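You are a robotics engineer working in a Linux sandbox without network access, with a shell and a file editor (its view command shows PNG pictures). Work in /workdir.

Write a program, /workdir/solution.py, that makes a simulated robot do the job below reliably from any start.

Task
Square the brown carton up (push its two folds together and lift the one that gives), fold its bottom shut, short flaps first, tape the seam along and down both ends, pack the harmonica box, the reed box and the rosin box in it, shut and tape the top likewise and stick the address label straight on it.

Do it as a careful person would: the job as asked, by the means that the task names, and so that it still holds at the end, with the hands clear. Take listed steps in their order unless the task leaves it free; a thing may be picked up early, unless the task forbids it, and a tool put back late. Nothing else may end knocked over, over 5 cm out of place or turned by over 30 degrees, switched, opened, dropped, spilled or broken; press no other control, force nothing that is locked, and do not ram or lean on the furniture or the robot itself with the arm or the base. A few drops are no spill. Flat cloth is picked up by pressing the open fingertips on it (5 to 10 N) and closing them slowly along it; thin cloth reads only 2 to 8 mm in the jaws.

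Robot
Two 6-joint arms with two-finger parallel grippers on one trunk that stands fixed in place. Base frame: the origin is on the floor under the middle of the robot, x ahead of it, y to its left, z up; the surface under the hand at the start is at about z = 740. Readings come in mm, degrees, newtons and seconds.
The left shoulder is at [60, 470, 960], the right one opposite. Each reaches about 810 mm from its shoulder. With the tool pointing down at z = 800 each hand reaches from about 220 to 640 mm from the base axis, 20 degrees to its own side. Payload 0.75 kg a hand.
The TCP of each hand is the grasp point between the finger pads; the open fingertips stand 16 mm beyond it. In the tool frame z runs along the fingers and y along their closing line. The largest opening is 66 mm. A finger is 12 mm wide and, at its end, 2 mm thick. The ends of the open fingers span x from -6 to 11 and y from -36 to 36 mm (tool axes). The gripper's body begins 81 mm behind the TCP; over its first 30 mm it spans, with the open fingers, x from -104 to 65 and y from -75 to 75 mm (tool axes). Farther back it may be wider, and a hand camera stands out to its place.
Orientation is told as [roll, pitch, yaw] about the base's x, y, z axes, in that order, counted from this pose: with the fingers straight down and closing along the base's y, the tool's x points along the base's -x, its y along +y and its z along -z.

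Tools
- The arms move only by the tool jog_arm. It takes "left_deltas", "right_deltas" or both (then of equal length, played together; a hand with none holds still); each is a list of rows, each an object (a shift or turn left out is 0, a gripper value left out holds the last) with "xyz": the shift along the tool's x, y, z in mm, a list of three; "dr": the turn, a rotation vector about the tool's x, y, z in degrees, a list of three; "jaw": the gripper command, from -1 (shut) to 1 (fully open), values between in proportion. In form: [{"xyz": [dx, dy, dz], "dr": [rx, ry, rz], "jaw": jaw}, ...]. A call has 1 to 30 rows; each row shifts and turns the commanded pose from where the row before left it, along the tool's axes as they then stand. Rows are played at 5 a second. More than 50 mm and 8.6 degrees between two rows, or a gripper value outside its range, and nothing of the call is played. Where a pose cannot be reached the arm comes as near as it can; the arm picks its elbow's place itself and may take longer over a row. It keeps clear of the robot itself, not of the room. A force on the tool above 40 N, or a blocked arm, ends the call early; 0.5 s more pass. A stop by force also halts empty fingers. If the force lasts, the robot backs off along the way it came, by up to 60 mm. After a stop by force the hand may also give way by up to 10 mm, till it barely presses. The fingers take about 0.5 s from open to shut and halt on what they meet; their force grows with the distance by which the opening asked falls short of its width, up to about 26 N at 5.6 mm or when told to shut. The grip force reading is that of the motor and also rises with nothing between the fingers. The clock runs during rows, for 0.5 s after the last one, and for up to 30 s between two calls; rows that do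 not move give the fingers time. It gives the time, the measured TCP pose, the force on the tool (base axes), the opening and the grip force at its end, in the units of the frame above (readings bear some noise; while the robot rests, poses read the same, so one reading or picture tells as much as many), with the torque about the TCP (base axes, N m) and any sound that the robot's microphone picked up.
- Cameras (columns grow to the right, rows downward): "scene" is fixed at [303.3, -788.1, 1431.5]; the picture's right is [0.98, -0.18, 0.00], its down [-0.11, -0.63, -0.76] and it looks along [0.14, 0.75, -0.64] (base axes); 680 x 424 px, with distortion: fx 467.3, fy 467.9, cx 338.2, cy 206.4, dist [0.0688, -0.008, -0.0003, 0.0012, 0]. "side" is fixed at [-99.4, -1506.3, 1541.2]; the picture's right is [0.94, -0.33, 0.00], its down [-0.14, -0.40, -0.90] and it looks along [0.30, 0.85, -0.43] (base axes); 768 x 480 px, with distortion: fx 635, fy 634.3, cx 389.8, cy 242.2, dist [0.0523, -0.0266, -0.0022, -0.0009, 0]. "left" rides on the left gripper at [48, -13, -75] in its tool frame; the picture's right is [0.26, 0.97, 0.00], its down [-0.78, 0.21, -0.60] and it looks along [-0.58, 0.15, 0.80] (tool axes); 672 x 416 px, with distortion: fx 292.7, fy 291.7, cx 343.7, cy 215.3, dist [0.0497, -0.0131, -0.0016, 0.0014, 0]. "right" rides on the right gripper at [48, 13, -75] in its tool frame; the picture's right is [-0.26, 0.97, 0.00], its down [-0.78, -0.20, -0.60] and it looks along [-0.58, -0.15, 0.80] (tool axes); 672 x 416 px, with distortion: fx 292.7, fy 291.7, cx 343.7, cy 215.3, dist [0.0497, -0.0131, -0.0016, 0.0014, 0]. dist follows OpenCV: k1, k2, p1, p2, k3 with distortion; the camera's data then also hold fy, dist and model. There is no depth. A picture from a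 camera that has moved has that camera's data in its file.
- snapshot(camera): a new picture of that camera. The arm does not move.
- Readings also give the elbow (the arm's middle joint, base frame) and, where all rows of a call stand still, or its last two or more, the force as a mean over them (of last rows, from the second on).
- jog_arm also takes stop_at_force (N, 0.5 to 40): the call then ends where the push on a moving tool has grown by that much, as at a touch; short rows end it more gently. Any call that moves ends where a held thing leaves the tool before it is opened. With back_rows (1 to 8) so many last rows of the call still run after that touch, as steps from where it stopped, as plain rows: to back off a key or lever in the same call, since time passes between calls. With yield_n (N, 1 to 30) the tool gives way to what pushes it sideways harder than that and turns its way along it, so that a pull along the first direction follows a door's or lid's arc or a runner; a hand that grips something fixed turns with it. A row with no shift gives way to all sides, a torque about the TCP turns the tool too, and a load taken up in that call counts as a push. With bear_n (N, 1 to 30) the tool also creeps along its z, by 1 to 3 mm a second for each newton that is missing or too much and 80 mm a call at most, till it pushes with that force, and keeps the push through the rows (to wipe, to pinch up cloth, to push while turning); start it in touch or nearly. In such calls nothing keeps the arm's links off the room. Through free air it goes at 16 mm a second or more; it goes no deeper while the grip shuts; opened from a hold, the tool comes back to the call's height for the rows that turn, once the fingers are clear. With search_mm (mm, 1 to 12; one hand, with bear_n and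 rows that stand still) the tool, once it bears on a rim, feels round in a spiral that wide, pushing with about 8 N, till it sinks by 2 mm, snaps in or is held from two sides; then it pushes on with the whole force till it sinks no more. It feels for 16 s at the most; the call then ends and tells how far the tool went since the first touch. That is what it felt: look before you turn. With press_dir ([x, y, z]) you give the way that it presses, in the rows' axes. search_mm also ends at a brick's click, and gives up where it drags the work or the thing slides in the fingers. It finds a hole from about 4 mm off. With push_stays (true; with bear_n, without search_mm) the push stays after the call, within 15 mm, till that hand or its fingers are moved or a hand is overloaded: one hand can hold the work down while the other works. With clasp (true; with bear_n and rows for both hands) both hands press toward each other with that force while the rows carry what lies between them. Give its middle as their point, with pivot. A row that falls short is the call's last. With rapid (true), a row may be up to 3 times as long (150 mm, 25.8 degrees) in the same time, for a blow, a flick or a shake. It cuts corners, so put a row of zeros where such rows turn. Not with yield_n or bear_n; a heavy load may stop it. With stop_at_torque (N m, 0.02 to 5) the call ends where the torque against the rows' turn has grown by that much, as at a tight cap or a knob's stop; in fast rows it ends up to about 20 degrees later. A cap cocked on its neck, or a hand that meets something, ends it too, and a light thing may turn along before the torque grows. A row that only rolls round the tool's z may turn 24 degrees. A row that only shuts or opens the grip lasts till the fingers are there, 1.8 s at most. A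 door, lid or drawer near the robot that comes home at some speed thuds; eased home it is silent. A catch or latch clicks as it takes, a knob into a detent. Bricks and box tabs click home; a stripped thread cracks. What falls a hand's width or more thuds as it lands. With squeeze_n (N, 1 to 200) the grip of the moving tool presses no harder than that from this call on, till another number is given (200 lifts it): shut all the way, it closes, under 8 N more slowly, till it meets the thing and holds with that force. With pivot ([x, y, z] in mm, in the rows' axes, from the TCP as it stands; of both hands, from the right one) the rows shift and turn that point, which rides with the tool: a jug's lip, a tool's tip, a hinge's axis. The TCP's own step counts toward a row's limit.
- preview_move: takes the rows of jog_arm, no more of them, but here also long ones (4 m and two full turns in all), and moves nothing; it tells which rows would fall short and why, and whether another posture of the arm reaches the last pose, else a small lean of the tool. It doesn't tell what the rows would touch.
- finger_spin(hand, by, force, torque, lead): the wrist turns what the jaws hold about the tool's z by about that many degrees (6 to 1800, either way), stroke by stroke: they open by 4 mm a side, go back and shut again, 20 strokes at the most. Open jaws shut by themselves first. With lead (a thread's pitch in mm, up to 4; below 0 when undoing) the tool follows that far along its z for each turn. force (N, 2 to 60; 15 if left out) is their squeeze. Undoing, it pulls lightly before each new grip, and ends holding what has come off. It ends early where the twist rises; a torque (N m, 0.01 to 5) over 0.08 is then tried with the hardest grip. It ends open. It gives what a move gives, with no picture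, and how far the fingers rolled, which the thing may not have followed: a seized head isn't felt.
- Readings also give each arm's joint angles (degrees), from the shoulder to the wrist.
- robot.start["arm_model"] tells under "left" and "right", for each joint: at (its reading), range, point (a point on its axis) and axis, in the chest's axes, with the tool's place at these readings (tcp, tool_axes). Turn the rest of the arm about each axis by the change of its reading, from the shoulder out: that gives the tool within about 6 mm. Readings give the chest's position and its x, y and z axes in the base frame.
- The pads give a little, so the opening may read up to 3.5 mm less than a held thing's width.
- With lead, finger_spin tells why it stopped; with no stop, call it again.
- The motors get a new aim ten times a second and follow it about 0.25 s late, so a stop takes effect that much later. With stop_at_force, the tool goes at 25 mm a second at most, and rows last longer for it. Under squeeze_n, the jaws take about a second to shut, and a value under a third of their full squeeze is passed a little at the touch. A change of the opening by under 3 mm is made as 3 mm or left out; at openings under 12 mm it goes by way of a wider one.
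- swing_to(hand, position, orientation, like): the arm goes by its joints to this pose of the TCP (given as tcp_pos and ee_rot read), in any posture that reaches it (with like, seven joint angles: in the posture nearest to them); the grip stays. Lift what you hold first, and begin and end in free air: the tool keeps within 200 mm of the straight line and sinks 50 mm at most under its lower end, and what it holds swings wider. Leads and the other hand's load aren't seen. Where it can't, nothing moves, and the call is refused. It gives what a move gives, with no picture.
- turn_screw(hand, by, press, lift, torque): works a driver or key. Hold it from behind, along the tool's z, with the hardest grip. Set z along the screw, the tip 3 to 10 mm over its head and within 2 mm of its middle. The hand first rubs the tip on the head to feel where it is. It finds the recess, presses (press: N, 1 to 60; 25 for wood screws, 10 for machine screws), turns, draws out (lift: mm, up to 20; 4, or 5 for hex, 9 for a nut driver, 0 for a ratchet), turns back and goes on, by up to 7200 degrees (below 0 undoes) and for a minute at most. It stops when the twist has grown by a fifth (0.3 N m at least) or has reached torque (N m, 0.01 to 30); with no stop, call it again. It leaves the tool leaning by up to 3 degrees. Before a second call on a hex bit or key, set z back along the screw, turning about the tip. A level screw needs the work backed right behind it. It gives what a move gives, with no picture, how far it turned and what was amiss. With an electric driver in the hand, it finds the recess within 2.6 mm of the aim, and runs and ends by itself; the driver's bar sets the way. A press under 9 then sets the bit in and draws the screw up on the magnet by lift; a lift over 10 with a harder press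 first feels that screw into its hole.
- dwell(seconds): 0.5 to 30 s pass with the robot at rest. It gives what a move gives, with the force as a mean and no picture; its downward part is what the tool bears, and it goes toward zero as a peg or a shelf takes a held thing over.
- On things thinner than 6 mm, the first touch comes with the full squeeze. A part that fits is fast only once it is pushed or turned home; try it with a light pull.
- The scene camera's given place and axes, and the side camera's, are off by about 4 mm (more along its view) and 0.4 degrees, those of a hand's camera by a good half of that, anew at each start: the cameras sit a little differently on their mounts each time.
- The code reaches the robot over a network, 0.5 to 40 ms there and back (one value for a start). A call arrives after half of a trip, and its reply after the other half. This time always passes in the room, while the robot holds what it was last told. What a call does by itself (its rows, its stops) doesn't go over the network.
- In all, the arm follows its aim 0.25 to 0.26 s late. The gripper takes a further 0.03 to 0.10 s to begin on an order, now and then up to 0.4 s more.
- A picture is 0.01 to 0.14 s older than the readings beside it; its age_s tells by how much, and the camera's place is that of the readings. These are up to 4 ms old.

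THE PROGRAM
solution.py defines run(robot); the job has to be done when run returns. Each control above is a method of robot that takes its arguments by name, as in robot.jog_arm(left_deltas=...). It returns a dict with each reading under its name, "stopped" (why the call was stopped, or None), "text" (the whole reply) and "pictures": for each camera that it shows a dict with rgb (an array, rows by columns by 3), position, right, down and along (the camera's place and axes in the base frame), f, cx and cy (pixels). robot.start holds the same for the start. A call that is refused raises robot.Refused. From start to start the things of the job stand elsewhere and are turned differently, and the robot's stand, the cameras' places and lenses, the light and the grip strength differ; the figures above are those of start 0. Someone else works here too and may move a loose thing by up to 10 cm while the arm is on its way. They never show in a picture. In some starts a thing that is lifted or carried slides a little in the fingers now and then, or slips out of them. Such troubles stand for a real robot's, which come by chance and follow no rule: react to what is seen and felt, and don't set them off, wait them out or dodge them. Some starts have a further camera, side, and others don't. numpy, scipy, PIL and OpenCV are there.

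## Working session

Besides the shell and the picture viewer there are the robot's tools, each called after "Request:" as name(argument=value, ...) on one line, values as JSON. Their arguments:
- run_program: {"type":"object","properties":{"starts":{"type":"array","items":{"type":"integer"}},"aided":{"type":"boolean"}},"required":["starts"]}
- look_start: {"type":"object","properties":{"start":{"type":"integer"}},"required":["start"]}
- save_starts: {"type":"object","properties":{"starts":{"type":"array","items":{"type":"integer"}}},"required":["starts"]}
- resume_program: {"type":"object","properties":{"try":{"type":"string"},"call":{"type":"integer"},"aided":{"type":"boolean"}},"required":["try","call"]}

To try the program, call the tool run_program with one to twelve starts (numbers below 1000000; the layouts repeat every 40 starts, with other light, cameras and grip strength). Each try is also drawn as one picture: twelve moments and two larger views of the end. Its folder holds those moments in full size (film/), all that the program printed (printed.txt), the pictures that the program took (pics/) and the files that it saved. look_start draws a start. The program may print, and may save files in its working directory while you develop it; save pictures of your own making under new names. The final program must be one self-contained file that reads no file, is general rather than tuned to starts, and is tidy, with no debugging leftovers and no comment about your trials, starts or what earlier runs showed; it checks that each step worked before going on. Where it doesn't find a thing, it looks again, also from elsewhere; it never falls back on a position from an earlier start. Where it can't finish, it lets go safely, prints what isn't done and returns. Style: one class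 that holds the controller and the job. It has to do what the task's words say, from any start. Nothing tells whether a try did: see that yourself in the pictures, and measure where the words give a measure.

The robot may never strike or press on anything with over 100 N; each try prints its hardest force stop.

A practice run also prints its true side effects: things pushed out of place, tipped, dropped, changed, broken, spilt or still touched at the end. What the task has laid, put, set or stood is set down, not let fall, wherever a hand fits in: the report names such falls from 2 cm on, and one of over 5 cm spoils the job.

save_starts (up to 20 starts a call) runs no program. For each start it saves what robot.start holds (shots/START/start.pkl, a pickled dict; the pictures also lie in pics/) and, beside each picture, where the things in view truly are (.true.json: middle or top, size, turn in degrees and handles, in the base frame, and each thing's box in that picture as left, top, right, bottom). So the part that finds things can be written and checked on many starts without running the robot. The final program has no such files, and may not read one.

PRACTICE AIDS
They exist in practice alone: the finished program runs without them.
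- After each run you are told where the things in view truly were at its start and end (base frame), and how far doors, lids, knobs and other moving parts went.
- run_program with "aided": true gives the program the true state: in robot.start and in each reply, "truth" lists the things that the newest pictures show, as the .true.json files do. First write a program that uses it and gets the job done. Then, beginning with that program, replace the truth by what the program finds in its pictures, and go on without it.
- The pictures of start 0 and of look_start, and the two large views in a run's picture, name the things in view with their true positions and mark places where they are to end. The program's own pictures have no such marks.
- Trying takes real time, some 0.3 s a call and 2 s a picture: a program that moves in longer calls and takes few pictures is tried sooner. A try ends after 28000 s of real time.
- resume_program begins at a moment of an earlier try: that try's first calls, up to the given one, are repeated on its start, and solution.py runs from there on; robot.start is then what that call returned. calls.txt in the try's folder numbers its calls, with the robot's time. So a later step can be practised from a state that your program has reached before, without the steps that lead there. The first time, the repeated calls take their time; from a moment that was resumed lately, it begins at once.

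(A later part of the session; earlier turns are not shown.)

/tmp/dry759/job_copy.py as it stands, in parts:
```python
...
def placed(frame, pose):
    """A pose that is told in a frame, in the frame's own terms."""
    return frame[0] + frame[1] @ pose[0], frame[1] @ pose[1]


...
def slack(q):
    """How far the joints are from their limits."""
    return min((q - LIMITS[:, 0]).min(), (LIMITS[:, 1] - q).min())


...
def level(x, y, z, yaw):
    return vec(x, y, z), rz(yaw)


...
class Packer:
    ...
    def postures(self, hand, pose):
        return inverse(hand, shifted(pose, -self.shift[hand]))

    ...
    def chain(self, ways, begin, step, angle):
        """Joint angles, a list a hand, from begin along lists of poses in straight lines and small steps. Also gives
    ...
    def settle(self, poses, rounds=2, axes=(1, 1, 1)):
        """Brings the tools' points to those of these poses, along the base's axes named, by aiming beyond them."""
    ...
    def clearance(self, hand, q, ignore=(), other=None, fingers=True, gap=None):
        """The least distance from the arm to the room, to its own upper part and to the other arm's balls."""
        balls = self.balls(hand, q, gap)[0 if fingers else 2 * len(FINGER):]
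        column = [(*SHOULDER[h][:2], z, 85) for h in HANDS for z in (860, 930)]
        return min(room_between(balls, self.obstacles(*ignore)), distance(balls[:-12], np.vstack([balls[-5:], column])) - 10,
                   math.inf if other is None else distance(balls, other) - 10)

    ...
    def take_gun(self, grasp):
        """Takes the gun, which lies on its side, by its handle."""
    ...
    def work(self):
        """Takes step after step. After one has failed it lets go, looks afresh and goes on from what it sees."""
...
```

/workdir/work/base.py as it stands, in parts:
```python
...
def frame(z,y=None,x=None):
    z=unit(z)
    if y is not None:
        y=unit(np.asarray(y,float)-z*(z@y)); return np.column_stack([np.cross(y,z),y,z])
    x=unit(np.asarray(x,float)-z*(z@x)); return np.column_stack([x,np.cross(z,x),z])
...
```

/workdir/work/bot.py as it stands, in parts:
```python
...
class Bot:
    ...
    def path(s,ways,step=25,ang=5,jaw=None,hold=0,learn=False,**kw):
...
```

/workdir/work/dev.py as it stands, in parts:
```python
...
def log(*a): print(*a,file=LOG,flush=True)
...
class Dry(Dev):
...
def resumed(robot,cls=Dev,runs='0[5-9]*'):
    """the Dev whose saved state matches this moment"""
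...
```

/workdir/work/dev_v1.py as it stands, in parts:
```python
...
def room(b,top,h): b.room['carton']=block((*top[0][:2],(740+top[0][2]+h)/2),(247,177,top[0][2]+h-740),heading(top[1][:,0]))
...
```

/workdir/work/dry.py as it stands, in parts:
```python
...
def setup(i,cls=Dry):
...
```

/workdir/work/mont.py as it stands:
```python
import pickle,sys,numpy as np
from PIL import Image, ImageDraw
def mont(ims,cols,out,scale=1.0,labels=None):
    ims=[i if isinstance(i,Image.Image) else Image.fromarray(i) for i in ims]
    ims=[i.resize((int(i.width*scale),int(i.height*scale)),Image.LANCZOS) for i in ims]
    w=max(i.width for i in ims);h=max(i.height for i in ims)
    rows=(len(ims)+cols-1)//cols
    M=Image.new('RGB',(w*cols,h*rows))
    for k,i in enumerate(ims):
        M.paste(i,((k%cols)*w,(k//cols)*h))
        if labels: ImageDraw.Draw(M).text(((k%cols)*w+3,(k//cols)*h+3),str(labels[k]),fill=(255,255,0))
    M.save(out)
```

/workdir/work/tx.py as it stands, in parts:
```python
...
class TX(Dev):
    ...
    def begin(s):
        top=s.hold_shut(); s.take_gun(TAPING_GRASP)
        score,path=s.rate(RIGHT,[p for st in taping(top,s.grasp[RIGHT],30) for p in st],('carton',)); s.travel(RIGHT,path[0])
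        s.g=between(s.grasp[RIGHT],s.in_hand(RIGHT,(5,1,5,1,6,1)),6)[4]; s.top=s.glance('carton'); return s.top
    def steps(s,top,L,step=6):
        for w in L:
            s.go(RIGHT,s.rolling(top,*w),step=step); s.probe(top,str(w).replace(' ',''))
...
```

```bash
cd /workdir; cut -c1-210 runs/066_start11/log.txt; sed -n 1,60p work/tapes.py; cat work/pic.py | head -30
```

```text
resuming /workdir/runs/064_start11/s15.pkl
== s16 #315 t=617 16:32 look the table over
== s17 #315 t=617 16:32 tape the bottom
   chosen ('left', (45, 0)) ('right', (25, 0)) score 25
    case24/2 carton upturn (394,-134,-38) [38.6 89.3 40.  88.6] err [ 1.9 -2.2 -0.7] [-1.  1.  2.  1.] a0.79 tilt 90 
near #324 L p[ 338  -75 1043] e[ 0 -1  1] F[-2  8 -3] g65.6 R p[ 435 -202  949] e[ 5  2 10] F[4 0 9] g0.0
     carton [352.0, -194.0, 876.0] -36.0 90 bbf=40 btf=2 fbf=87 ftf=0 lbf=89 lw=88 rbf=89 rw=88
    case25/2 carton upturn (403,-124,-36) [87.6 89.5 40.  89.7] err [ 2.  -3.2 -0.8] [0. 0. 0. 0.] a0.79 tilt 90 
both #329 L p[338 -77 947] e[ 7 -9 42] F[-1  9 20] g65.6 R p[ 435 -203  947] e[4 1 8] F[ 3 -1  8] g0.0
     carton [351.0, -195.0, 876.0] -36.0 90 bbf=90 fbf=90 ftf=1 lbf=90 lw=88 rbf=90 rw=88
    case26/2 carton upturn (402,-126,-36) [90.3 90.  90.3 90. ] err [ 2.1 -1.5 -1.2] [-0.  0. -0.  0.] a0.67 tilt 90 
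   chosen ('right', ()) score 13
    case27/3 gun  (544,-600,10)  err [ 0.  -1.6  0. ]  a0.78 tilt 0 
    case28/3 gun  (544,-600,10)  err [ 0.2 -1.6  0.6]  a0.74 tilt 0 
lifted #348 L p[337 -79 947] e[  6 -11  43] F[ 0  3 21] g65.6 R p[ 509 -625  874] e[-1  0 -2] F[ 0  0 -9] g21.8
     carton [350.0, -197.0, 876.0] -36.0 90 bbf=90 fbf=90 ftf=2 lbf=90 lw=88 rbf=90 rw=88 ('blue ', [543.0, -600.0, 876.0], 10.0, 2)
   taping score 2.999999999999872
    case29 in_hand gun shift [ 2.5 -0.  -0.6] turn [0.7 1.8 1.2] fit [ 583.4 -261.3 1022.1] tilt 92.7 pitch 84.0 truth {'centre': [582.0, -258.0, 1023.0], 'yaw': 120.0, 'tilt': 93}
    case30/2 carton upturn (401,-127,-36) [90.3 90.  90.3 90. ] err [ 1.4 -3.7 -0.7] [-0.  0. -0.  0.] a0.67 tilt 90 
   low 14
   heard ['rip']
on #361 L p[337 -79 947] e[  6 -11  42] F[ 0  2 22] g65.6 R p[ 552 -235 1094] e[  8 -13  -4] F[ 3 -3 -9] g22.7
     carton [350.0, -197.0, 876.0] -36.0 90 bbf=90 fbf=90 ftf=2 lbf=90 lw=88 rbf=90 rw=88 ('blue ', [561.0, -243.0, 1054.0], 131.0, 91)
     roller [125.    1.3  -7. ] heard 1 {'rip'}
   heard []
over #363 L p[337 -79 947] e[  6 -11  42] F[ 0  1 22] g65.6 R p[ 535 -225 1118] e[ 2  0 -2] F[13  2  0] g21.8
     carton [350.0, -197.0, 876.0] -36.0 90 bbf=90 fbf=90 ftf=2 lbf=90 lw=88 rbf=90 rw=88 ('blue ', [542.0, -231.0, 1076.0], 134.0, 91)
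     roller [107.6   0.3  15.9] heard 0 set()
  SOUND #364 heard: snap, rip, rip, rip, rip
   heard ['snap', 'rip', 'rip', 'rip', 'rip']
half #366 L p[337 -79 947] e[  6 -11  42] F[ 0  0 21] g65.6 R p[ 430 -148 1123] e[ 3 -2 17] F[6 2 6] g21.8
     carton [350.0, -197.0, 876.0] -36.0 90 bbf=90 btf=0 fbf=90 ftf=2 lbf=90 lw=88 rbf=90 rw=88 ('blue ', [441.0, -158.0, 1083.0], -9.0, 91)
     roller [ 8.4 -0.3 13.9] heard 5 {'snap', 'rip'}
   chosen ('left', (-45, 50, 180)) score 31
   heard ['rip', 'rip', 'rip', 'rip']
   heard ['rip', 'rip']
second #375 L p[427 -64 941] e[  6 -10  48] F[ 2 -2 22] g0.0 R p[165  50 960] e[-19   6   1] F[-6  8 -3] g21.8
     carton [350.0, -196.0, 876.0] -36.0 90 bbf=90 btf=0 fbf=90 ftf=2 lbf=90 lw=88 rbf=90 rw=88 ('blue ', [195.0, 25.0, 964.0], -36.0, 89)
     roller [-131.4    0.4  -42.9] heard 11 {'snap', 'rip'}
  SOUND #377 heard: snap
   chosen ('right', ()) score 18
down #385 L p[442 -47 984] e[1 1 1] F[ 2 -3 -2] g0.0 R p[ 512 -631  772] e[ 2 -1  3] F[-4  4  3] g21.8
     carton [350.0, -196.0, 876.0] -36.0 90 bbf=90 btf=0 fbf=90 lbf=90 lw=88 rbf=90 rw=88 ('blue ', [548.0, -605.0, 773.0], 11.0, 2)
   chosen ('left', (-45.96525199055938, 35, 470, -90)) score 32
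   chosen ('right', (44.81612799387513, 35, 470, 90)) score 31
    case31/4 carton upturn (401,-126,-36) [90.2 90.2 90.3 90. ] err [ 1.3 -3.2 -0.3] [-0. -0. -0.  0.] a0.79 tilt 90 
   chosen ('left', (-36.342736584623545, 40, 300, -45)) score 33
   tape left [75.8 77. ] [42.6 44.6]
   tape left [69.5 71.8] [45.2 46.1]
   chosen ('right', (118.65726341537646, 55, 300, -90)) score 30
   tape right [73.9 74.3] [43.4 44.7]
   tape right [53.2 54.2] [54.6 55.3]
   TROUBLE the tape is missing at the right end
== s18 #400 t=781 16:36 recover
   chosen ('left', (-45.2605641240285, 35, 470, -90)) score 33
   chosen ('right', (29.89249788046999, 35, 470, 90)) score 31
    case32/4 carton upturn (401,-126,-36) [90.2 90.2 90.3 90. ] err [ 1.4 -4.  -0.3] [-0. -0. -0.  0.] a0.78 tilt 90 
== s19 #408 t=793 16:36 tape the bottom
   chosen ('left', (45, 0)) ('right', (25, 0)) score 30
    case33/2 carton upturn (401,-126,-36) [90.2 90.2 90.3 90. ] err [ 2.2 -2.3 -1.1] [-0. -0. -0.  0.] a0.70 tilt 90 
near #417 L p[ 341  -71 1045] e[ 0 -2  3] F[0 2 0] g65.9 R p[ 441 -193  948] e[-3  2 -3] F[-3 -1 -2] g0.0
     carton [350.0, -196.0, 876.0] -36.0 90 bbf=90 btf=0 fbf=90 ftf=2 lbf=90 lw=88 rbf=90 rw=88
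    case34/2 carton upturn (401,-126,-36) [90.2 90.2 90.3 90. ] err [ 2.1 -2.8 -1.1] [-2. -0. -0.  0.] a0.73 tilt 90 
both #422 L p[334 -79 947] e[  4 -10  43] F[ 1  1 20] g65.9 R p[ 442 -193  949] e[-2  3 -3] F[-2  0  0] g0.0
     carton [350.0, -197.0, 876.0] -36.0 90 bbf=90 fbf=90 ftf=2 lbf=90 lw=88 rbf=90 rw=88
    case35/2 carton upturn (401,-127,-36) [90.2 90.2 90.3 90. ] err [ 1.6 -4.6 -0.9] [-0. -0. -0.  0.] a0.67 tilt 90 
   chosen ('right', ()) score 13
    case36/3 gun  (547,-605,10)  err [-0.5 -1.   0.6]  a0.80 tilt 0 
    case37/3 gun  (547,-605,10)  err [-0.1 -0.9  0.7]  a0.76 tilt 0 
lifted #441 L p[333 -80 947] e[  4 -10  43] F[-1  2 21] g65.9 R p[ 511 -630  873] e[-1 -1 -3] F[ -1   0 -10] g21.8
     carton [350.0, -197.0, 876.0] -36.0 90 bbf=90 btf=0 fbf=90 ftf=2 lbf=90 lw=88 rbf=90 ('blue ', [546.0, -604.0, 873.0], 11.0, 8)
   taping score 2.999999999999929
    case38 in_hand gun shift [ 1.4  1.  -2.9] turn [0.3 7.2 1.2] fit [ 584.6 -264.5 1022.6] tilt 97.6 pitch 80.7 truth {'centre': [584.0, -261.0, 1022.0], 'yaw': 91.0, 'tilt': 98}
    case39/2 carton upturn (401,-127,-36) [90.3 90.2 90.3 90. ] err [ 1.6 -3.6 -0.7] [-0. -0. -0.  0.] a0.71 tilt 90 
   low 14
   heard ['rip', 'rip']
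on #453 L p[333 -80 947] e[  4 -10  43] F[-1  1 22] g65.9 R p[ 554 -235 1098] e[  8 -15   0] F[-2 -5 -9] g22.4
     carton [350.0, -197.0, 876.0] -36.0 90 bbf=90 btf=0 fbf=90 ftf=2 lbf=90 lw=88 rbf=90 rw=88 ('blue ', [561.0, -244.0, 1057.0], 127.0, 91)
     roller [127.4   0.3  -3.9] heard 14 {'snap', 'rip'}
   heard []
over #455 L p[333 -80 947] e[  4 -10  43] F[ 0  1 20] g65.9 R p[ 538 -224 1118] e[ 2 -1 -3] F[13  3  0] g21.8
     carton [350.0, -197.0, 876.0] -36.0 90 bbf=90 btf=0 fbf=90 ftf=2 lbf=90 lw=88 rbf=90 rw=88 ('blue ', [543.0, -232.0, 1076.0], 134.0, 91)
     roller [108.8  -0.8  15.7] heard 0 set()
   heard ['rip', 'rip', 'rip', 'rip']
half #458 L p[333 -80 947] e[  4 -10  43] F[-1  1 22] g65.9 R p[ 431 -146 1123] e[ 3 -2 16] F[7 3 6] g21.8
     carton [350.0, -197.0, 876.0] -36.0 90 bbf=90 btf=0 fbf=90 ftf=2 lbf=90 lw=88 rbf=90 rw=88 ('blue ', [441.0, -158.0, 1083.0], -36.0, 90)
     roller [ 8.3 -0.5 13.9] heard 4 {'rip'}
   chosen ('left', (-45, 50, 180)) score 31
   heard ['rip', 'rip', 'rip', 'rip']
   heard ['rip', 'rip']
second #467 L p[427 -64 941] e[  6 -10  48] F[-2  3 22] g0.0 R p[166  52 960] e[-19   5   1] F[-8 13 -6] g22.1
     carton [351.0, -196.0, 876.0] -36.0 90 bbf=90 btf=0 fbf=90 ftf=1 lbf=90 lw=88 rbf=90 rw=88 ('blue ', [194.0, 25.0, 964.0], -37.0, 90)
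     roller [-131.1    0.2  -42. ] heard 10 {'rip'}
  SOUND #469 heard: snap
   chosen ('right', ()) score 18
down #475 L p[441 -48 985] e[ 1 -1  2] F[ 1 -2 -2] g0.0 R p[ 515 -629  769] e[2 1 4] F[-5  2  3] g22.1
     carton [351.0, -197.0, 876.0] -36.0 90 bbf=90 btf=0 fbf=90 lbf=90 lw=88 rbf=90 rw=88 ('blue ', [550.0, -603.0, 772.0], 11.0, 1)
   chosen ('left', (-45.15476553250261, 35, 470, -90)) score 32
   chosen ('right', (44.886955678864354, 35, 470, 90)) score 32
    case40/4 carton upturn (402,-127,-36) [90.2 90.2 90.3 90. ] err [ 0.6 -2.3 -0.3] [-0. -0. -0.  0.] a0.80 tilt 90 
   chosen ('left', (-36.27103229487989, 40, 300, -45)) score 33
   tape left [75.6 76.8] [42.7 44.1]
   tape left [70.8 71.7] [44.4 45.7]
   chosen ('right', (118.72896770512011, 55, 300, -90)) score 30
   tape right [73.  73.5] [43.3 44. ]
   tape right [71.  71.7] [53.2 53.8]
== s20 #490 t=954 16:40 turn the carton over
   chosen ('left', (array([ 95., -45.,   1.]), 13, -90)) ('right', (array([ 95., -45.,   1.]), 0, 90)) score 17
    case41/2 carton upturn (402,-127,-36) [90.2 90.2 90.3 90. ] err [ 0.8 -2.8 -0.8] [-0. -0. -0.  0.] a0.74 tilt 90 
dragged #501 L p[385  10 945] e[-14 -18  12] F[  2 -12   8] g0.0 R p[ 312 -187  945] e[-3  5  7] F[-4 -1  2] g0.0
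     carton [257.0, -101.0, 876.0] -83.0 90 bbf=90 fbf=90 ftf=0 lbf=90 lw=88 rbf=90 rw=88
   chosen ('left', (-62.62229722866828, 35, 470, -90)) score 32
   chosen ('right', (37.65065095535941, 35, 470, 90)) score 32
    case42/4 carton upturn (343,-90,-83) [90.2 90.  90.3 90. ] err [ 0.6 -5.9 -0.2] [-0.  0. -0.  0.] a0.81 tilt 90 
   chosen ('left', (1, -18)) ('right', (1, -18)) score 17
    case43/2 carton upturn (343,-90,-83) [90.2 90.  90.3 90. ] err [ 0.7 -4.   0.1] [-0.  0. -0.  0.] a0.85 tilt 90 
clasp #517 L p[324  43 851] e[10 13 -7] F[-6 20  4] g65.9 R p[ 357 -236  850] e[ 11 -16  -1] F[  0 -15   3] g65.9
     carton [258.0, -105.0, 876.0] -82.0 90 bbf=90 fbf=90 ftf=0 lbf=90 lw=88 rbf=90 rw=88
carried #521 L p[328 112 823] e[14 12  9] F[-10  22  16] g64.6 R p[ 352 -166  820] e[ 19 -15   9] F[ -4 -19  16] g65.0
     carton [416.0, -19.0, 792.0] -87.0 90 bbf=90 btf=1 fbf=90 ftf=0 lbf=90 lw=88 rbf=90 rw=88
   chosen ('left', (-76.0433708045957, 48, 470, 0)) score 30
   chosen ('right', (73.16933401671608, 48, 470, 0)) score 31
    case44/4 carton uprigh (327,-23,-87) [ 1.4 -0.  -0.8 -0. ] err [ 1.4 -3.7 -0.4] [ 0. -1. -0.  2.] a0.76 tilt 90 
== s21 #530 t=1043 16:42 pack the reed box
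STOPPED
end #532 L p[ 270  243 1074] e[1 1 4] F[ 2  1 -2] g65.9 R p[ 253 -291 1071] e[-2  1  2] F[ 0 -2 -4] g65.9
     carton [414.0, -18.0, 792.0] -87.0 90 bbf=90 btf=1 fbf=90 ftf=0 lbf=90 lw=88 rbf=90 rw=88
import sys,re,glob,numpy as np
np.set_printoptions(suppress=True,precision=0)
for f in sum([sorted(glob.glob('/workdir/runs/%s*/log.txt'%r)) for r in sys.argv[1:]],[]):
    for sec in open(f).read().split('\n== ')[1:]:
        if ' tape the' not in sec.split('\n')[0] or '\nsecond' not in sec: continue
        end='top' if 'top' in sec.split('\n')[0] else 'bot'; out=[]; ns={}
        for tag in('on','half','second'):
            m=list(re.finditer(r'\n%s #(\d+) .*R p.* g([\d.]+)\n +carton \[(.*?)\] (\S+) .*\(\'blue \', \[(.*?)\], (\S+), (\S+)\)'%tag,sec))
            if not m: continue
            m=m[-1]; ns[tag]=int(m[1]); c=np.array(eval(m[3])); yaw=float(m[4]); g=np.array(eval(m[5])); a=np.radians(yaw); X=np.array([np.cos(a),np.sin(a),0]); Y=np.array([-X[1],X[0],0])
            c=c+86.7*Y*(1 if end=='bot' else -1)+[0,0,52.5]; d=g-c; x,y,z=d@X,d@Y,d[2]
            if tag=='second': p=np.degrees(np.arccos((-135.5-x)/149.9))-19.3; zz=z-149.9*np.sin(np.radians(p+19.3))
            elif tag=='half': p=np.degrees(np.arcsin(min(1,(z-12)/149.9)))-19.3
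            if tag!='on': out.append('%s y%+.0f dyaw%+.0f T%.0f g%s'%(tag[0],y,float(m[6])-yaw,float(m[7]),m[2])+(' p%.0f z%.0f'%(p,zz) if tag=='second' else ''))
        sn=[int(n) for n in re.findall(r'SOUND #(\d+).*snap',sec)]
        where=['on' if n<=ns.get('on',0) else 'h' if n<=ns.get('half',0) else '2nd' if n<=ns.get('second',0) else 'cut' for n in sn]
        t=re.findall(r'tape (left|right) \[ *([\d.]+).*\] \[ *([\d.]+)',sec)
        print(f.split('/')[-2][1:].replace('_start',':'),end,' | '.join(out),where,[int(float(a)-float(b)) for _,a,b in t])
import sys,glob,os;sys.path.insert(0,'/workdir/work')
from mont import *
def pics(run,start):
    d=f'/workdir/runs/{run}_start{start}'
    snaps=[int(l.split()[0]) for l in open(d+'/calls.txt') if 'snapshot' in l]
    P=[f for f in sorted(glob.glob(d+'/pics/*.png'),key=lambda f:int(f.split('/')[-1].split('_')[0])) if '/000_' not in f]
    return dict(zip(snaps[len(snaps)-len(P):],P)) if len(P)<=len(snaps) else dict(zip(snaps,P[len(P)-len(snaps):]))
def get(run,start,n,cam):
    P=pics(run,start); return P[max(k for k in P if k<=n and cam in os.path.basename(P[k]))]
if __name__=='__main__':
    # pic.py cols scale crop|- run:start:call:cam ...
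    I=[];N=[]
    for a in sys.argv[4:]:
        run,start,ns,cam=a.split(':')[:4]
        for n in ns.split(','):
            i=Image.open(get(run,start,int(n),cam)).convert('RGB'); crop=(a.split(':')+[sys.argv[3]])[4]
            I.append(i if crop=='-' else i.crop([int(v) for v in crop.split(',')])); N.append(f'{start}:{n}')
    mont(I,int(sys.argv[1]),'/workdir/work/c1.png',float(sys.argv[2]),N)
```

```bash
cd /workdir; cat > /tmp/t.py <<'E'
import sys; sys.path.insert(0,'/workdir/work')
from dry import *
class D(Dry):
    def stage(s,name):
        Dry.stage(s,name)
        if name==s.stop_at: raise SystemExit
b=setup(int(sys.argv[1]),D); b.stop_at='tape the bottom'
try: b.work()
except SystemExit: pass
print('edge',b.edge,[ (np.round(x[0][0]),x[1]) if 0 else '' for x in b.room['clutter']][:0])
zb=b.things['carton'].frame[0][2]
b.take_gun(TAPING_GRASP); grasp=TAPING_GRASP
def rolling(top,x,z,pitch):
    axes = ry(pitch) @ rx(90)
    return placed(placed(top, (vec(x, 0, z) - axes @ ROLLER, axes)), grasp)
end=LENGTH+11
def ok(top,steps):
    mid=rolling(top,0,14,88)
    for first in b.postures(RIGHT,mid):
        f=b.chain({RIGHT:[rolling(top,*s) for s in steps]},{RIGHT:first},40,10)
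        if f and all(q[2]>20 and slack(q)>4 and b.clearance(RIGHT,q,('carton','label'),fingers=False)>6 for q in f[0][RIGHT]): return True
    return False
for yaw in (-30,-38,-46,-54,-62,-70):
  for y in (-175,-135,-95):
    row=[]
    for x in (370,385,400,415):
        out=[]
        for z in (zb,TABLE+UPRIGHT):
            top=level(x,y,z,yaw)
            hi=max([p for p in range(90,150,4) if ok(top,[(end,14,p),(end+20,-44,p)])] or [0])
            lo=min([p for p in range(10,50,4) if ok(top,[(-end,14,60),(-end-8,0,p-5),(-end-8,-42,p)])] or [99])
            out.append('%d/%d'%(hi,lo))
        row.append(' '.join('%6s'%o for o in out))
    print(yaw,y,' | '.join(row),flush=True)
E
export OMP_NUM_THREADS=1; (python3 /tmp/t.py 1 > /tmp/o1 2>&1 & python3 /tmp/t.py 11 > /tmp/o2 2>&1; wait); cat /tmp/o1 /tmp/o2; python3 work/pic.py 2 1 - 066:11:399:right 066:11:489:right
```

```text
edge 202.0 []
-30 -175 106/10 106/26 |  94/10  94/26 |   0/10   0/22 |   0/10   0/22
-30 -135 106/10 106/26 |  94/10  94/26 |   0/10   0/22 |   0/10   0/22
-30 -95 106/10 106/26 |  94/10  94/26 |   0/10   0/22 |   0/10   0/22
-38 -175 122/10 118/26 | 106/10 106/22 |  94/10  94/22 |   0/10   0/22
-38 -135 122/10 118/26 | 106/10 106/22 |  94/10  94/22 |   0/10   0/22
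-38 -95 122/10 118/26 | 106/10 106/22 |  94/10  94/22 |   0/10   0/22
-46 -175 134/10 126/22 | 130/10 122/22 | 118/10 118/22 | 102/10 102/22
-46 -135 134/10 126/22 | 130/10 122/22 | 118/10 118/22 | 102/10 102/22
-46 -95 134/30 126/26 | 130/26 122/26 | 118/26 118/26 | 102/26 102/26
-54 -175 146/10 134/22 | 142/10 126/22 | 138/10 126/22 | 134/10 122/22
-54 -135 142/34 134/30 | 142/34 126/30 | 138/34 126/30 | 134/34 122/30
-54 -95 142/99 134/46 | 142/99 126/46 | 138/99 126/46 | 134/99 122/46
-62 -175 146/38 146/34 | 146/38 146/34 | 146/38 146/34 | 146/38 146/34
-62 -135 146/99 146/46 | 146/99 146/46 | 146/99 146/46 | 146/99 138/99
-62 -95 146/99 146/99 | 146/99 146/99 | 146/99 146/99 | 142/99 138/99
-70 -175 146/99 146/46 | 146/99 146/99 | 146/99 146/99 | 146/99 146/99
-70 -135 146/99 146/99 | 146/99 146/99 | 146/99 146/99 | 146/99 146/99
-70 -95 146/99 146/99 | 146/99 146/99 | 146/99 146/99 | 146/99 146/99
edge 220.0 []
-30 -175 118/10 110/26 | 106/10 106/26 |  94/10  94/22 |   0/10   0/22
-30 -135 118/10 110/26 | 106/10 106/26 |  94/10  94/22 |   0/10   0/22
-30 -95 118/10 110/26 | 106/10 106/26 |  94/10  94/22 |   0/10   0/22
-38 -175 126/10 122/26 | 122/10 118/22 | 110/10 110/22 |  98/10  98/22
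-38 -135 126/10 122/26 | 122/10 118/22 | 110/10 110/22 |  98/10  98/22
-38 -95 126/10 122/26 | 122/10 118/22 | 110/10 110/22 |  98/10  98/22
-46 -175 138/10 126/22 | 134/10 126/22 | 134/10 122/22 | 122/10 118/22
-46 -135 138/10 126/22 | 134/10 126/22 | 134/10 122/22 | 122/10 118/22
-46 -95 138/30 126/26 | 134/26 126/26 | 134/26 122/26 | 122/26 118/26
-54 -175 146/10 146/22 | 146/10 134/22 | 142/10 126/22 | 138/10 126/22
-54 -135 146/34 146/30 | 142/34 134/30 | 142/34 126/30 | 138/34 126/30
-54 -95 146/99 146/46 | 142/99 134/46 | 142/99 126/46 | 138/99 126/46
-62 -175 146/38 146/34 | 146/38 146/34 | 146/38 146/34 | 146/38 146/34
-62 -135 146/99 146/46 | 146/99 146/46 | 146/99 146/46 | 146/99 146/99
-62 -95 146/99 146/99 | 146/99 146/99 | 146/99 146/99 | 146/99 146/99
-70 -175 146/99 146/46 | 146/99 146/99 | 146/99 146/99 | 146/99 146/99
-70 -135 146/99 146/99 | 146/99 146/99 | 146/99 146/99 | 146/99 146/99
-70 -95 146/99 146/99 | 146/99 146/99 | 146/99 146/99 | 146/99 146/99
```

View /workdir/work/c1.png

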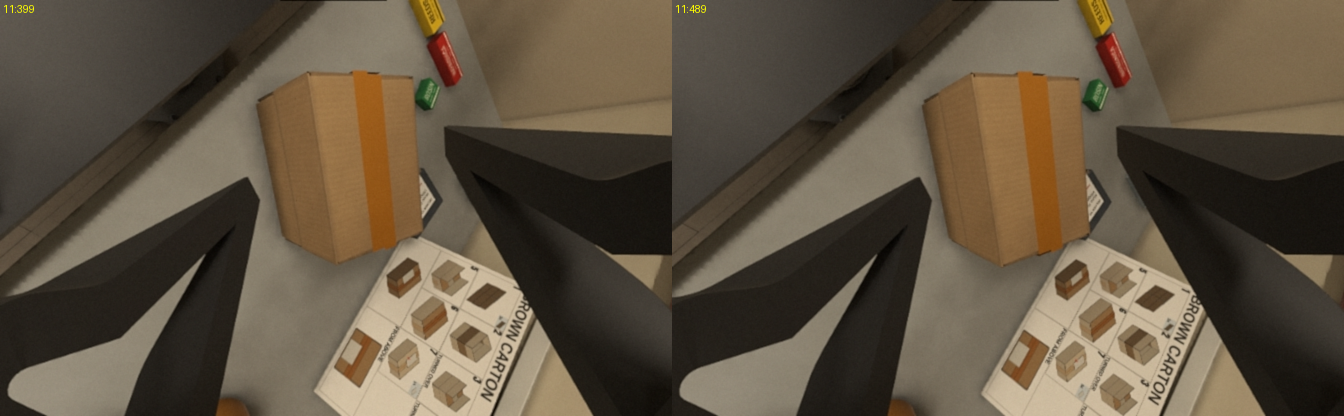

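```bash
cd /workdir; cat work/tx.py; cat work/src/60_fold.py; grep -n "def pressing" -A14 work/src/10_geom.py; grep -n "^ROLLER\|^GUN" -A2 work/src/*.py
```

```text
from dev import *
class TX(Dev):
    def probe(s,top,tag):
        heard=list(s.heard); known=s.things['gun']; P=s.pose(RIGHT); nominal=placed(P,seen_from(s.g,ORIGIN))
        held=thing(gun_shape,'blue',nominal,(),(5,3,5,2,6,10)); s.truth={}
        s.fit([held],[s.snap(c) for c in s.skew if c!=LEFT]); d=seen_from(nominal,held.frame); f=seen_from(top,held.frame); t=s.truth.get('blue tape gun',{})
        r=f[0]+f[1]@ROLLER; pitch=np.degrees(np.arctan2(-f[1][2,0],f[1][0,0])); ax=f[1][:,2]
        log('%-22s'%tag,'roller',r.round(),'p%.0f'%pitch,'flat x%.1f z%.1f'%tuple(np.degrees(ax[[0,2]])),'give',turn_between(np.eye(3),d[1]),'slid',(placed(d,(s.g[0],np.eye(3)))[0]-s.g[0]).round(),'g%.1f'%s.gap(RIGHT),'e',(s.miss(RIGHT)@top[1]).round(),'T',t.get('tilt'),heard,'a%.1f'%held.agreement); s.heard=[]
    def rolling(s,top,x,z,pitch,along=0,down=0):
        axes=ry(pitch)@rx(90); pose=placed(placed(top,(vec(x,0,z)-axes@ROLLER,axes)),s.g)
        return pressing(RIGHT,pose,top[1]@vec(along,0,-down),(ROLLER-s.g[0])@s.g[1])
    def begin(s):
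        top=s.hold_shut(); s.take_gun(TAPING_GRASP)
        score,path=s.rate(RIGHT,[p for st in taping(top,s.grasp[RIGHT],30) for p in st],('carton',)); s.travel(RIGHT,path[0])
        s.g=between(s.grasp[RIGHT],s.in_hand(RIGHT,(5,1,5,1,6,1)),6)[4]; s.top=s.glance('carton'); return s.top
    def steps(s,top,L,step=6):
        for w in L:
            s.go(RIGHT,s.rolling(top,*w),step=step); s.probe(top,str(w).replace(' ',''))
    def swap(s,top):
        s.go(LEFT,shifted(s.pose(LEFT),15*UP),placed(top,tip_at((-130,30,60),lean(-10,45,0))),step=10); return s.steady(top)

    # ---- Folding the flaps

    def fold_short(self, over=150):
        """Folds in both short flaps, so far and for so long that they spring back to level."""
        top = self.things["carton"].frame

        def push(hand, tilt, roll, angle, back=0):
            end = SIDE[hand]
            normal = vec(end * cos(angle), 0, sin(angle))
            point = vec(end * 120, 0, -3.5) + 64 * vec(-end * sin(angle), 0, cos(angle)) + (3.5 + back) * normal
            tool = lean(90 + 90 * end, np.interp(angle, (0, 50, 95, 150), (tilt, 42, 42, 8)), roll)
            return placed(top, touching(point, tool, -normal))

        def way(*hold):
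            return [shifted(push(*hold, 0, 15), 45 * UP), push(*hold, 0, 12), *[push(*hold, a) for a in np.linspace(0, over, 10)],
                    push(*hold, 120, 5), push(*hold, 95, 10), backed(push(*hold, 90, 30), 70)]

        self.grip({hand: 0 for hand in HANDS})
        ways, _ = self.ready(way, {hand: list(itertools.product((42, 30), (0, 180))) for hand in HANDS}, ignore=("carton",))
        self.confirm("carton")
        for flaps in ((0, 90, 0, 90), (0, 90, 0, 0), (0, 0, 0, 90)):
            self.hope_for(extras=flaps)
        self.follow(part(ways, 1, -3), step=8)
        for seconds in (4, 8, 16):
            self.settle({hand: ways[hand][-4] for hand in HANDS})
            self.call("dwell", seconds=seconds)
        self.show("dwelt")
        self.follow(part(ways, -3), step=12)
        self.review()

    def fold_long(self, side, angle=80):
        """Takes a long flap by its left edge and turns it in, pressing the carton on the table meanwhile."""
        top, flaps = self.things["carton"].frame, self.things["carton"].extras.copy()
        angles = np.linspace(flaps[1 + side], angle, 9)

        def way(*hold):
            steps = [(angles[0], 55), *[(a, 0) for a in angles], (0.75 * angle, 0), (0.5 * angle, 0), (0.5 * angle, 55)]
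            return [on_flap(top, side, a, *hold, back) for a, back in steps]

        self.grip({LEFT: 36})
        poses, _ = self.ready_one(LEFT, way, itertools.product((85, 75), (0, 180)), ignore=("carton",))
        self.confirm("carton")
        self.go(LEFT, poses[1], step=8)
        self.grip({LEFT: 0})
        self.check_grip(LEFT, "flap", 3)
        flaps[1 + side] = 38
        self.hope_for(extras=flaps)
        self.show("pinched")
        forces = np.interp(angles, (0, 20, 45, 80), (8, 9, 5, 2.5))
        self.go(LEFT, *[pressing(LEFT, pose, -force * UP, (0, 0, 0)) for pose, force in zip(poses[1:], forces)], step=6, hold=3)
        self.show("folded")
        self.go(LEFT, *poses[-3:-1], step=8)
        self.grip({LEFT: 36})
        self.go(LEFT, poses[-1], step=10)
        self.review()

    def hold_shut(self, force=14):
        """Presses the near long flap down with the right hand, then both with the open left fingers astride the seam."""
        top = self.things["carton"].frame

        def helper(tilt, roll, angle, back=0):
            normal = vec(0, -cos(angle), sin(angle))
            point = vec(70, 1.75 - BREADTH, 0) + 58 * vec(0, sin(angle), cos(angle)) + (1.75 + back) * normal
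            return placed(top, touching(point, lean(90, tilt, roll), -normal))

        def press(tilt, roll, height):
            return placed(top, tip_at((-75, np.interp(height, (5, 52), (-3, 13)), 2 + height), lean(0, tilt, roll)))

        def way(hand, *hold):
            if hand == LEFT:
                return [press(*hold, 95)] * 6 + [press(*hold, height) for height in (52, 25, 0)]
            return [shifted(helper(*hold, 30, 20), 35 * UP), *[helper(*hold, a) for a in (35, 50, 65, 78, 88, 88, 88, 88)]]

        self.grip({LEFT: OPENING, RIGHT: 0})
        ways, holds = self.ready(way, {LEFT: list(itertools.product((35, 45), (0, 180))),
                                       RIGHT: list(itertools.product((25, 40), (0, 180)))}, ignore=("carton",))
        self.confirm("carton")
        for angle in (90, 53):
            self.hope_for(extras=(angle, 90, angle, 90))
        self.follow(part(ways, 1, 6), step=8)
        self.settle({RIGHT: ways[RIGHT][5]})
        self.show("near")
        self.things["carton"].extras[0] = 88
        top = self.glance("carton")
        poses = way(LEFT, *holds[LEFT])
        self.go(LEFT, *poses[6:], step=8)
        self.go(LEFT, pressing(LEFT, poses[-1], -force * UP), step=6)
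        self.show("both")
        self.nudge(RIGHT, 60 * UP)
        self.things["carton"].extras[:] = 90
        return self.glance("carton")
73:def pressing(hand, pose, force, point=(0, 0, 16)):
74-    """The pose to aim at so that the soft arm, held at this pose, pushes with this force at a point of the tool."""
75-    for q in inverse(hand, pose):
76-        return forward(hand, q + give(hand, q, force, point))
77-    return pose
78-
79-
80-def shifted(pose, by):
81-    return pose[0] + by, pose[1]
82-
83-
84-def backed(pose, by):
85-    """The pose drawn back along the fingers."""
86-    return shifted(pose, -by * pose[1][:, 2])
87-
work/src/00_head.py:37:ROLLER = np.array([141.5, -49.5, 0])
work/src/00_head.py:38:GUN = np.array([(x, -16.5, 0, 19) for x in (-140, -110, -80)] + [(38, 9.5, 0, 58), (100, -30, 0, 32), (141.5, -49.5, 0, 27)])
work/src/00_head.py:39:GUN_BOXES = (((-84, -16.5, -7), (138, 24, 44)), ((38, 9.5, 0), (104, 104, 54)), ((118, -28, 0), (72, 68, 58)))
work/src/00_head.py-40-FEEDER_BOXES = (((27, 0, -38), (122, 122, 76)), ((-44, 0, 0), (28, 78, 4)))  # in the label's frame
work/src/00_head.py-41-# Colours, after division by the table's: the direction and the length of (red - green, green - blue).
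```

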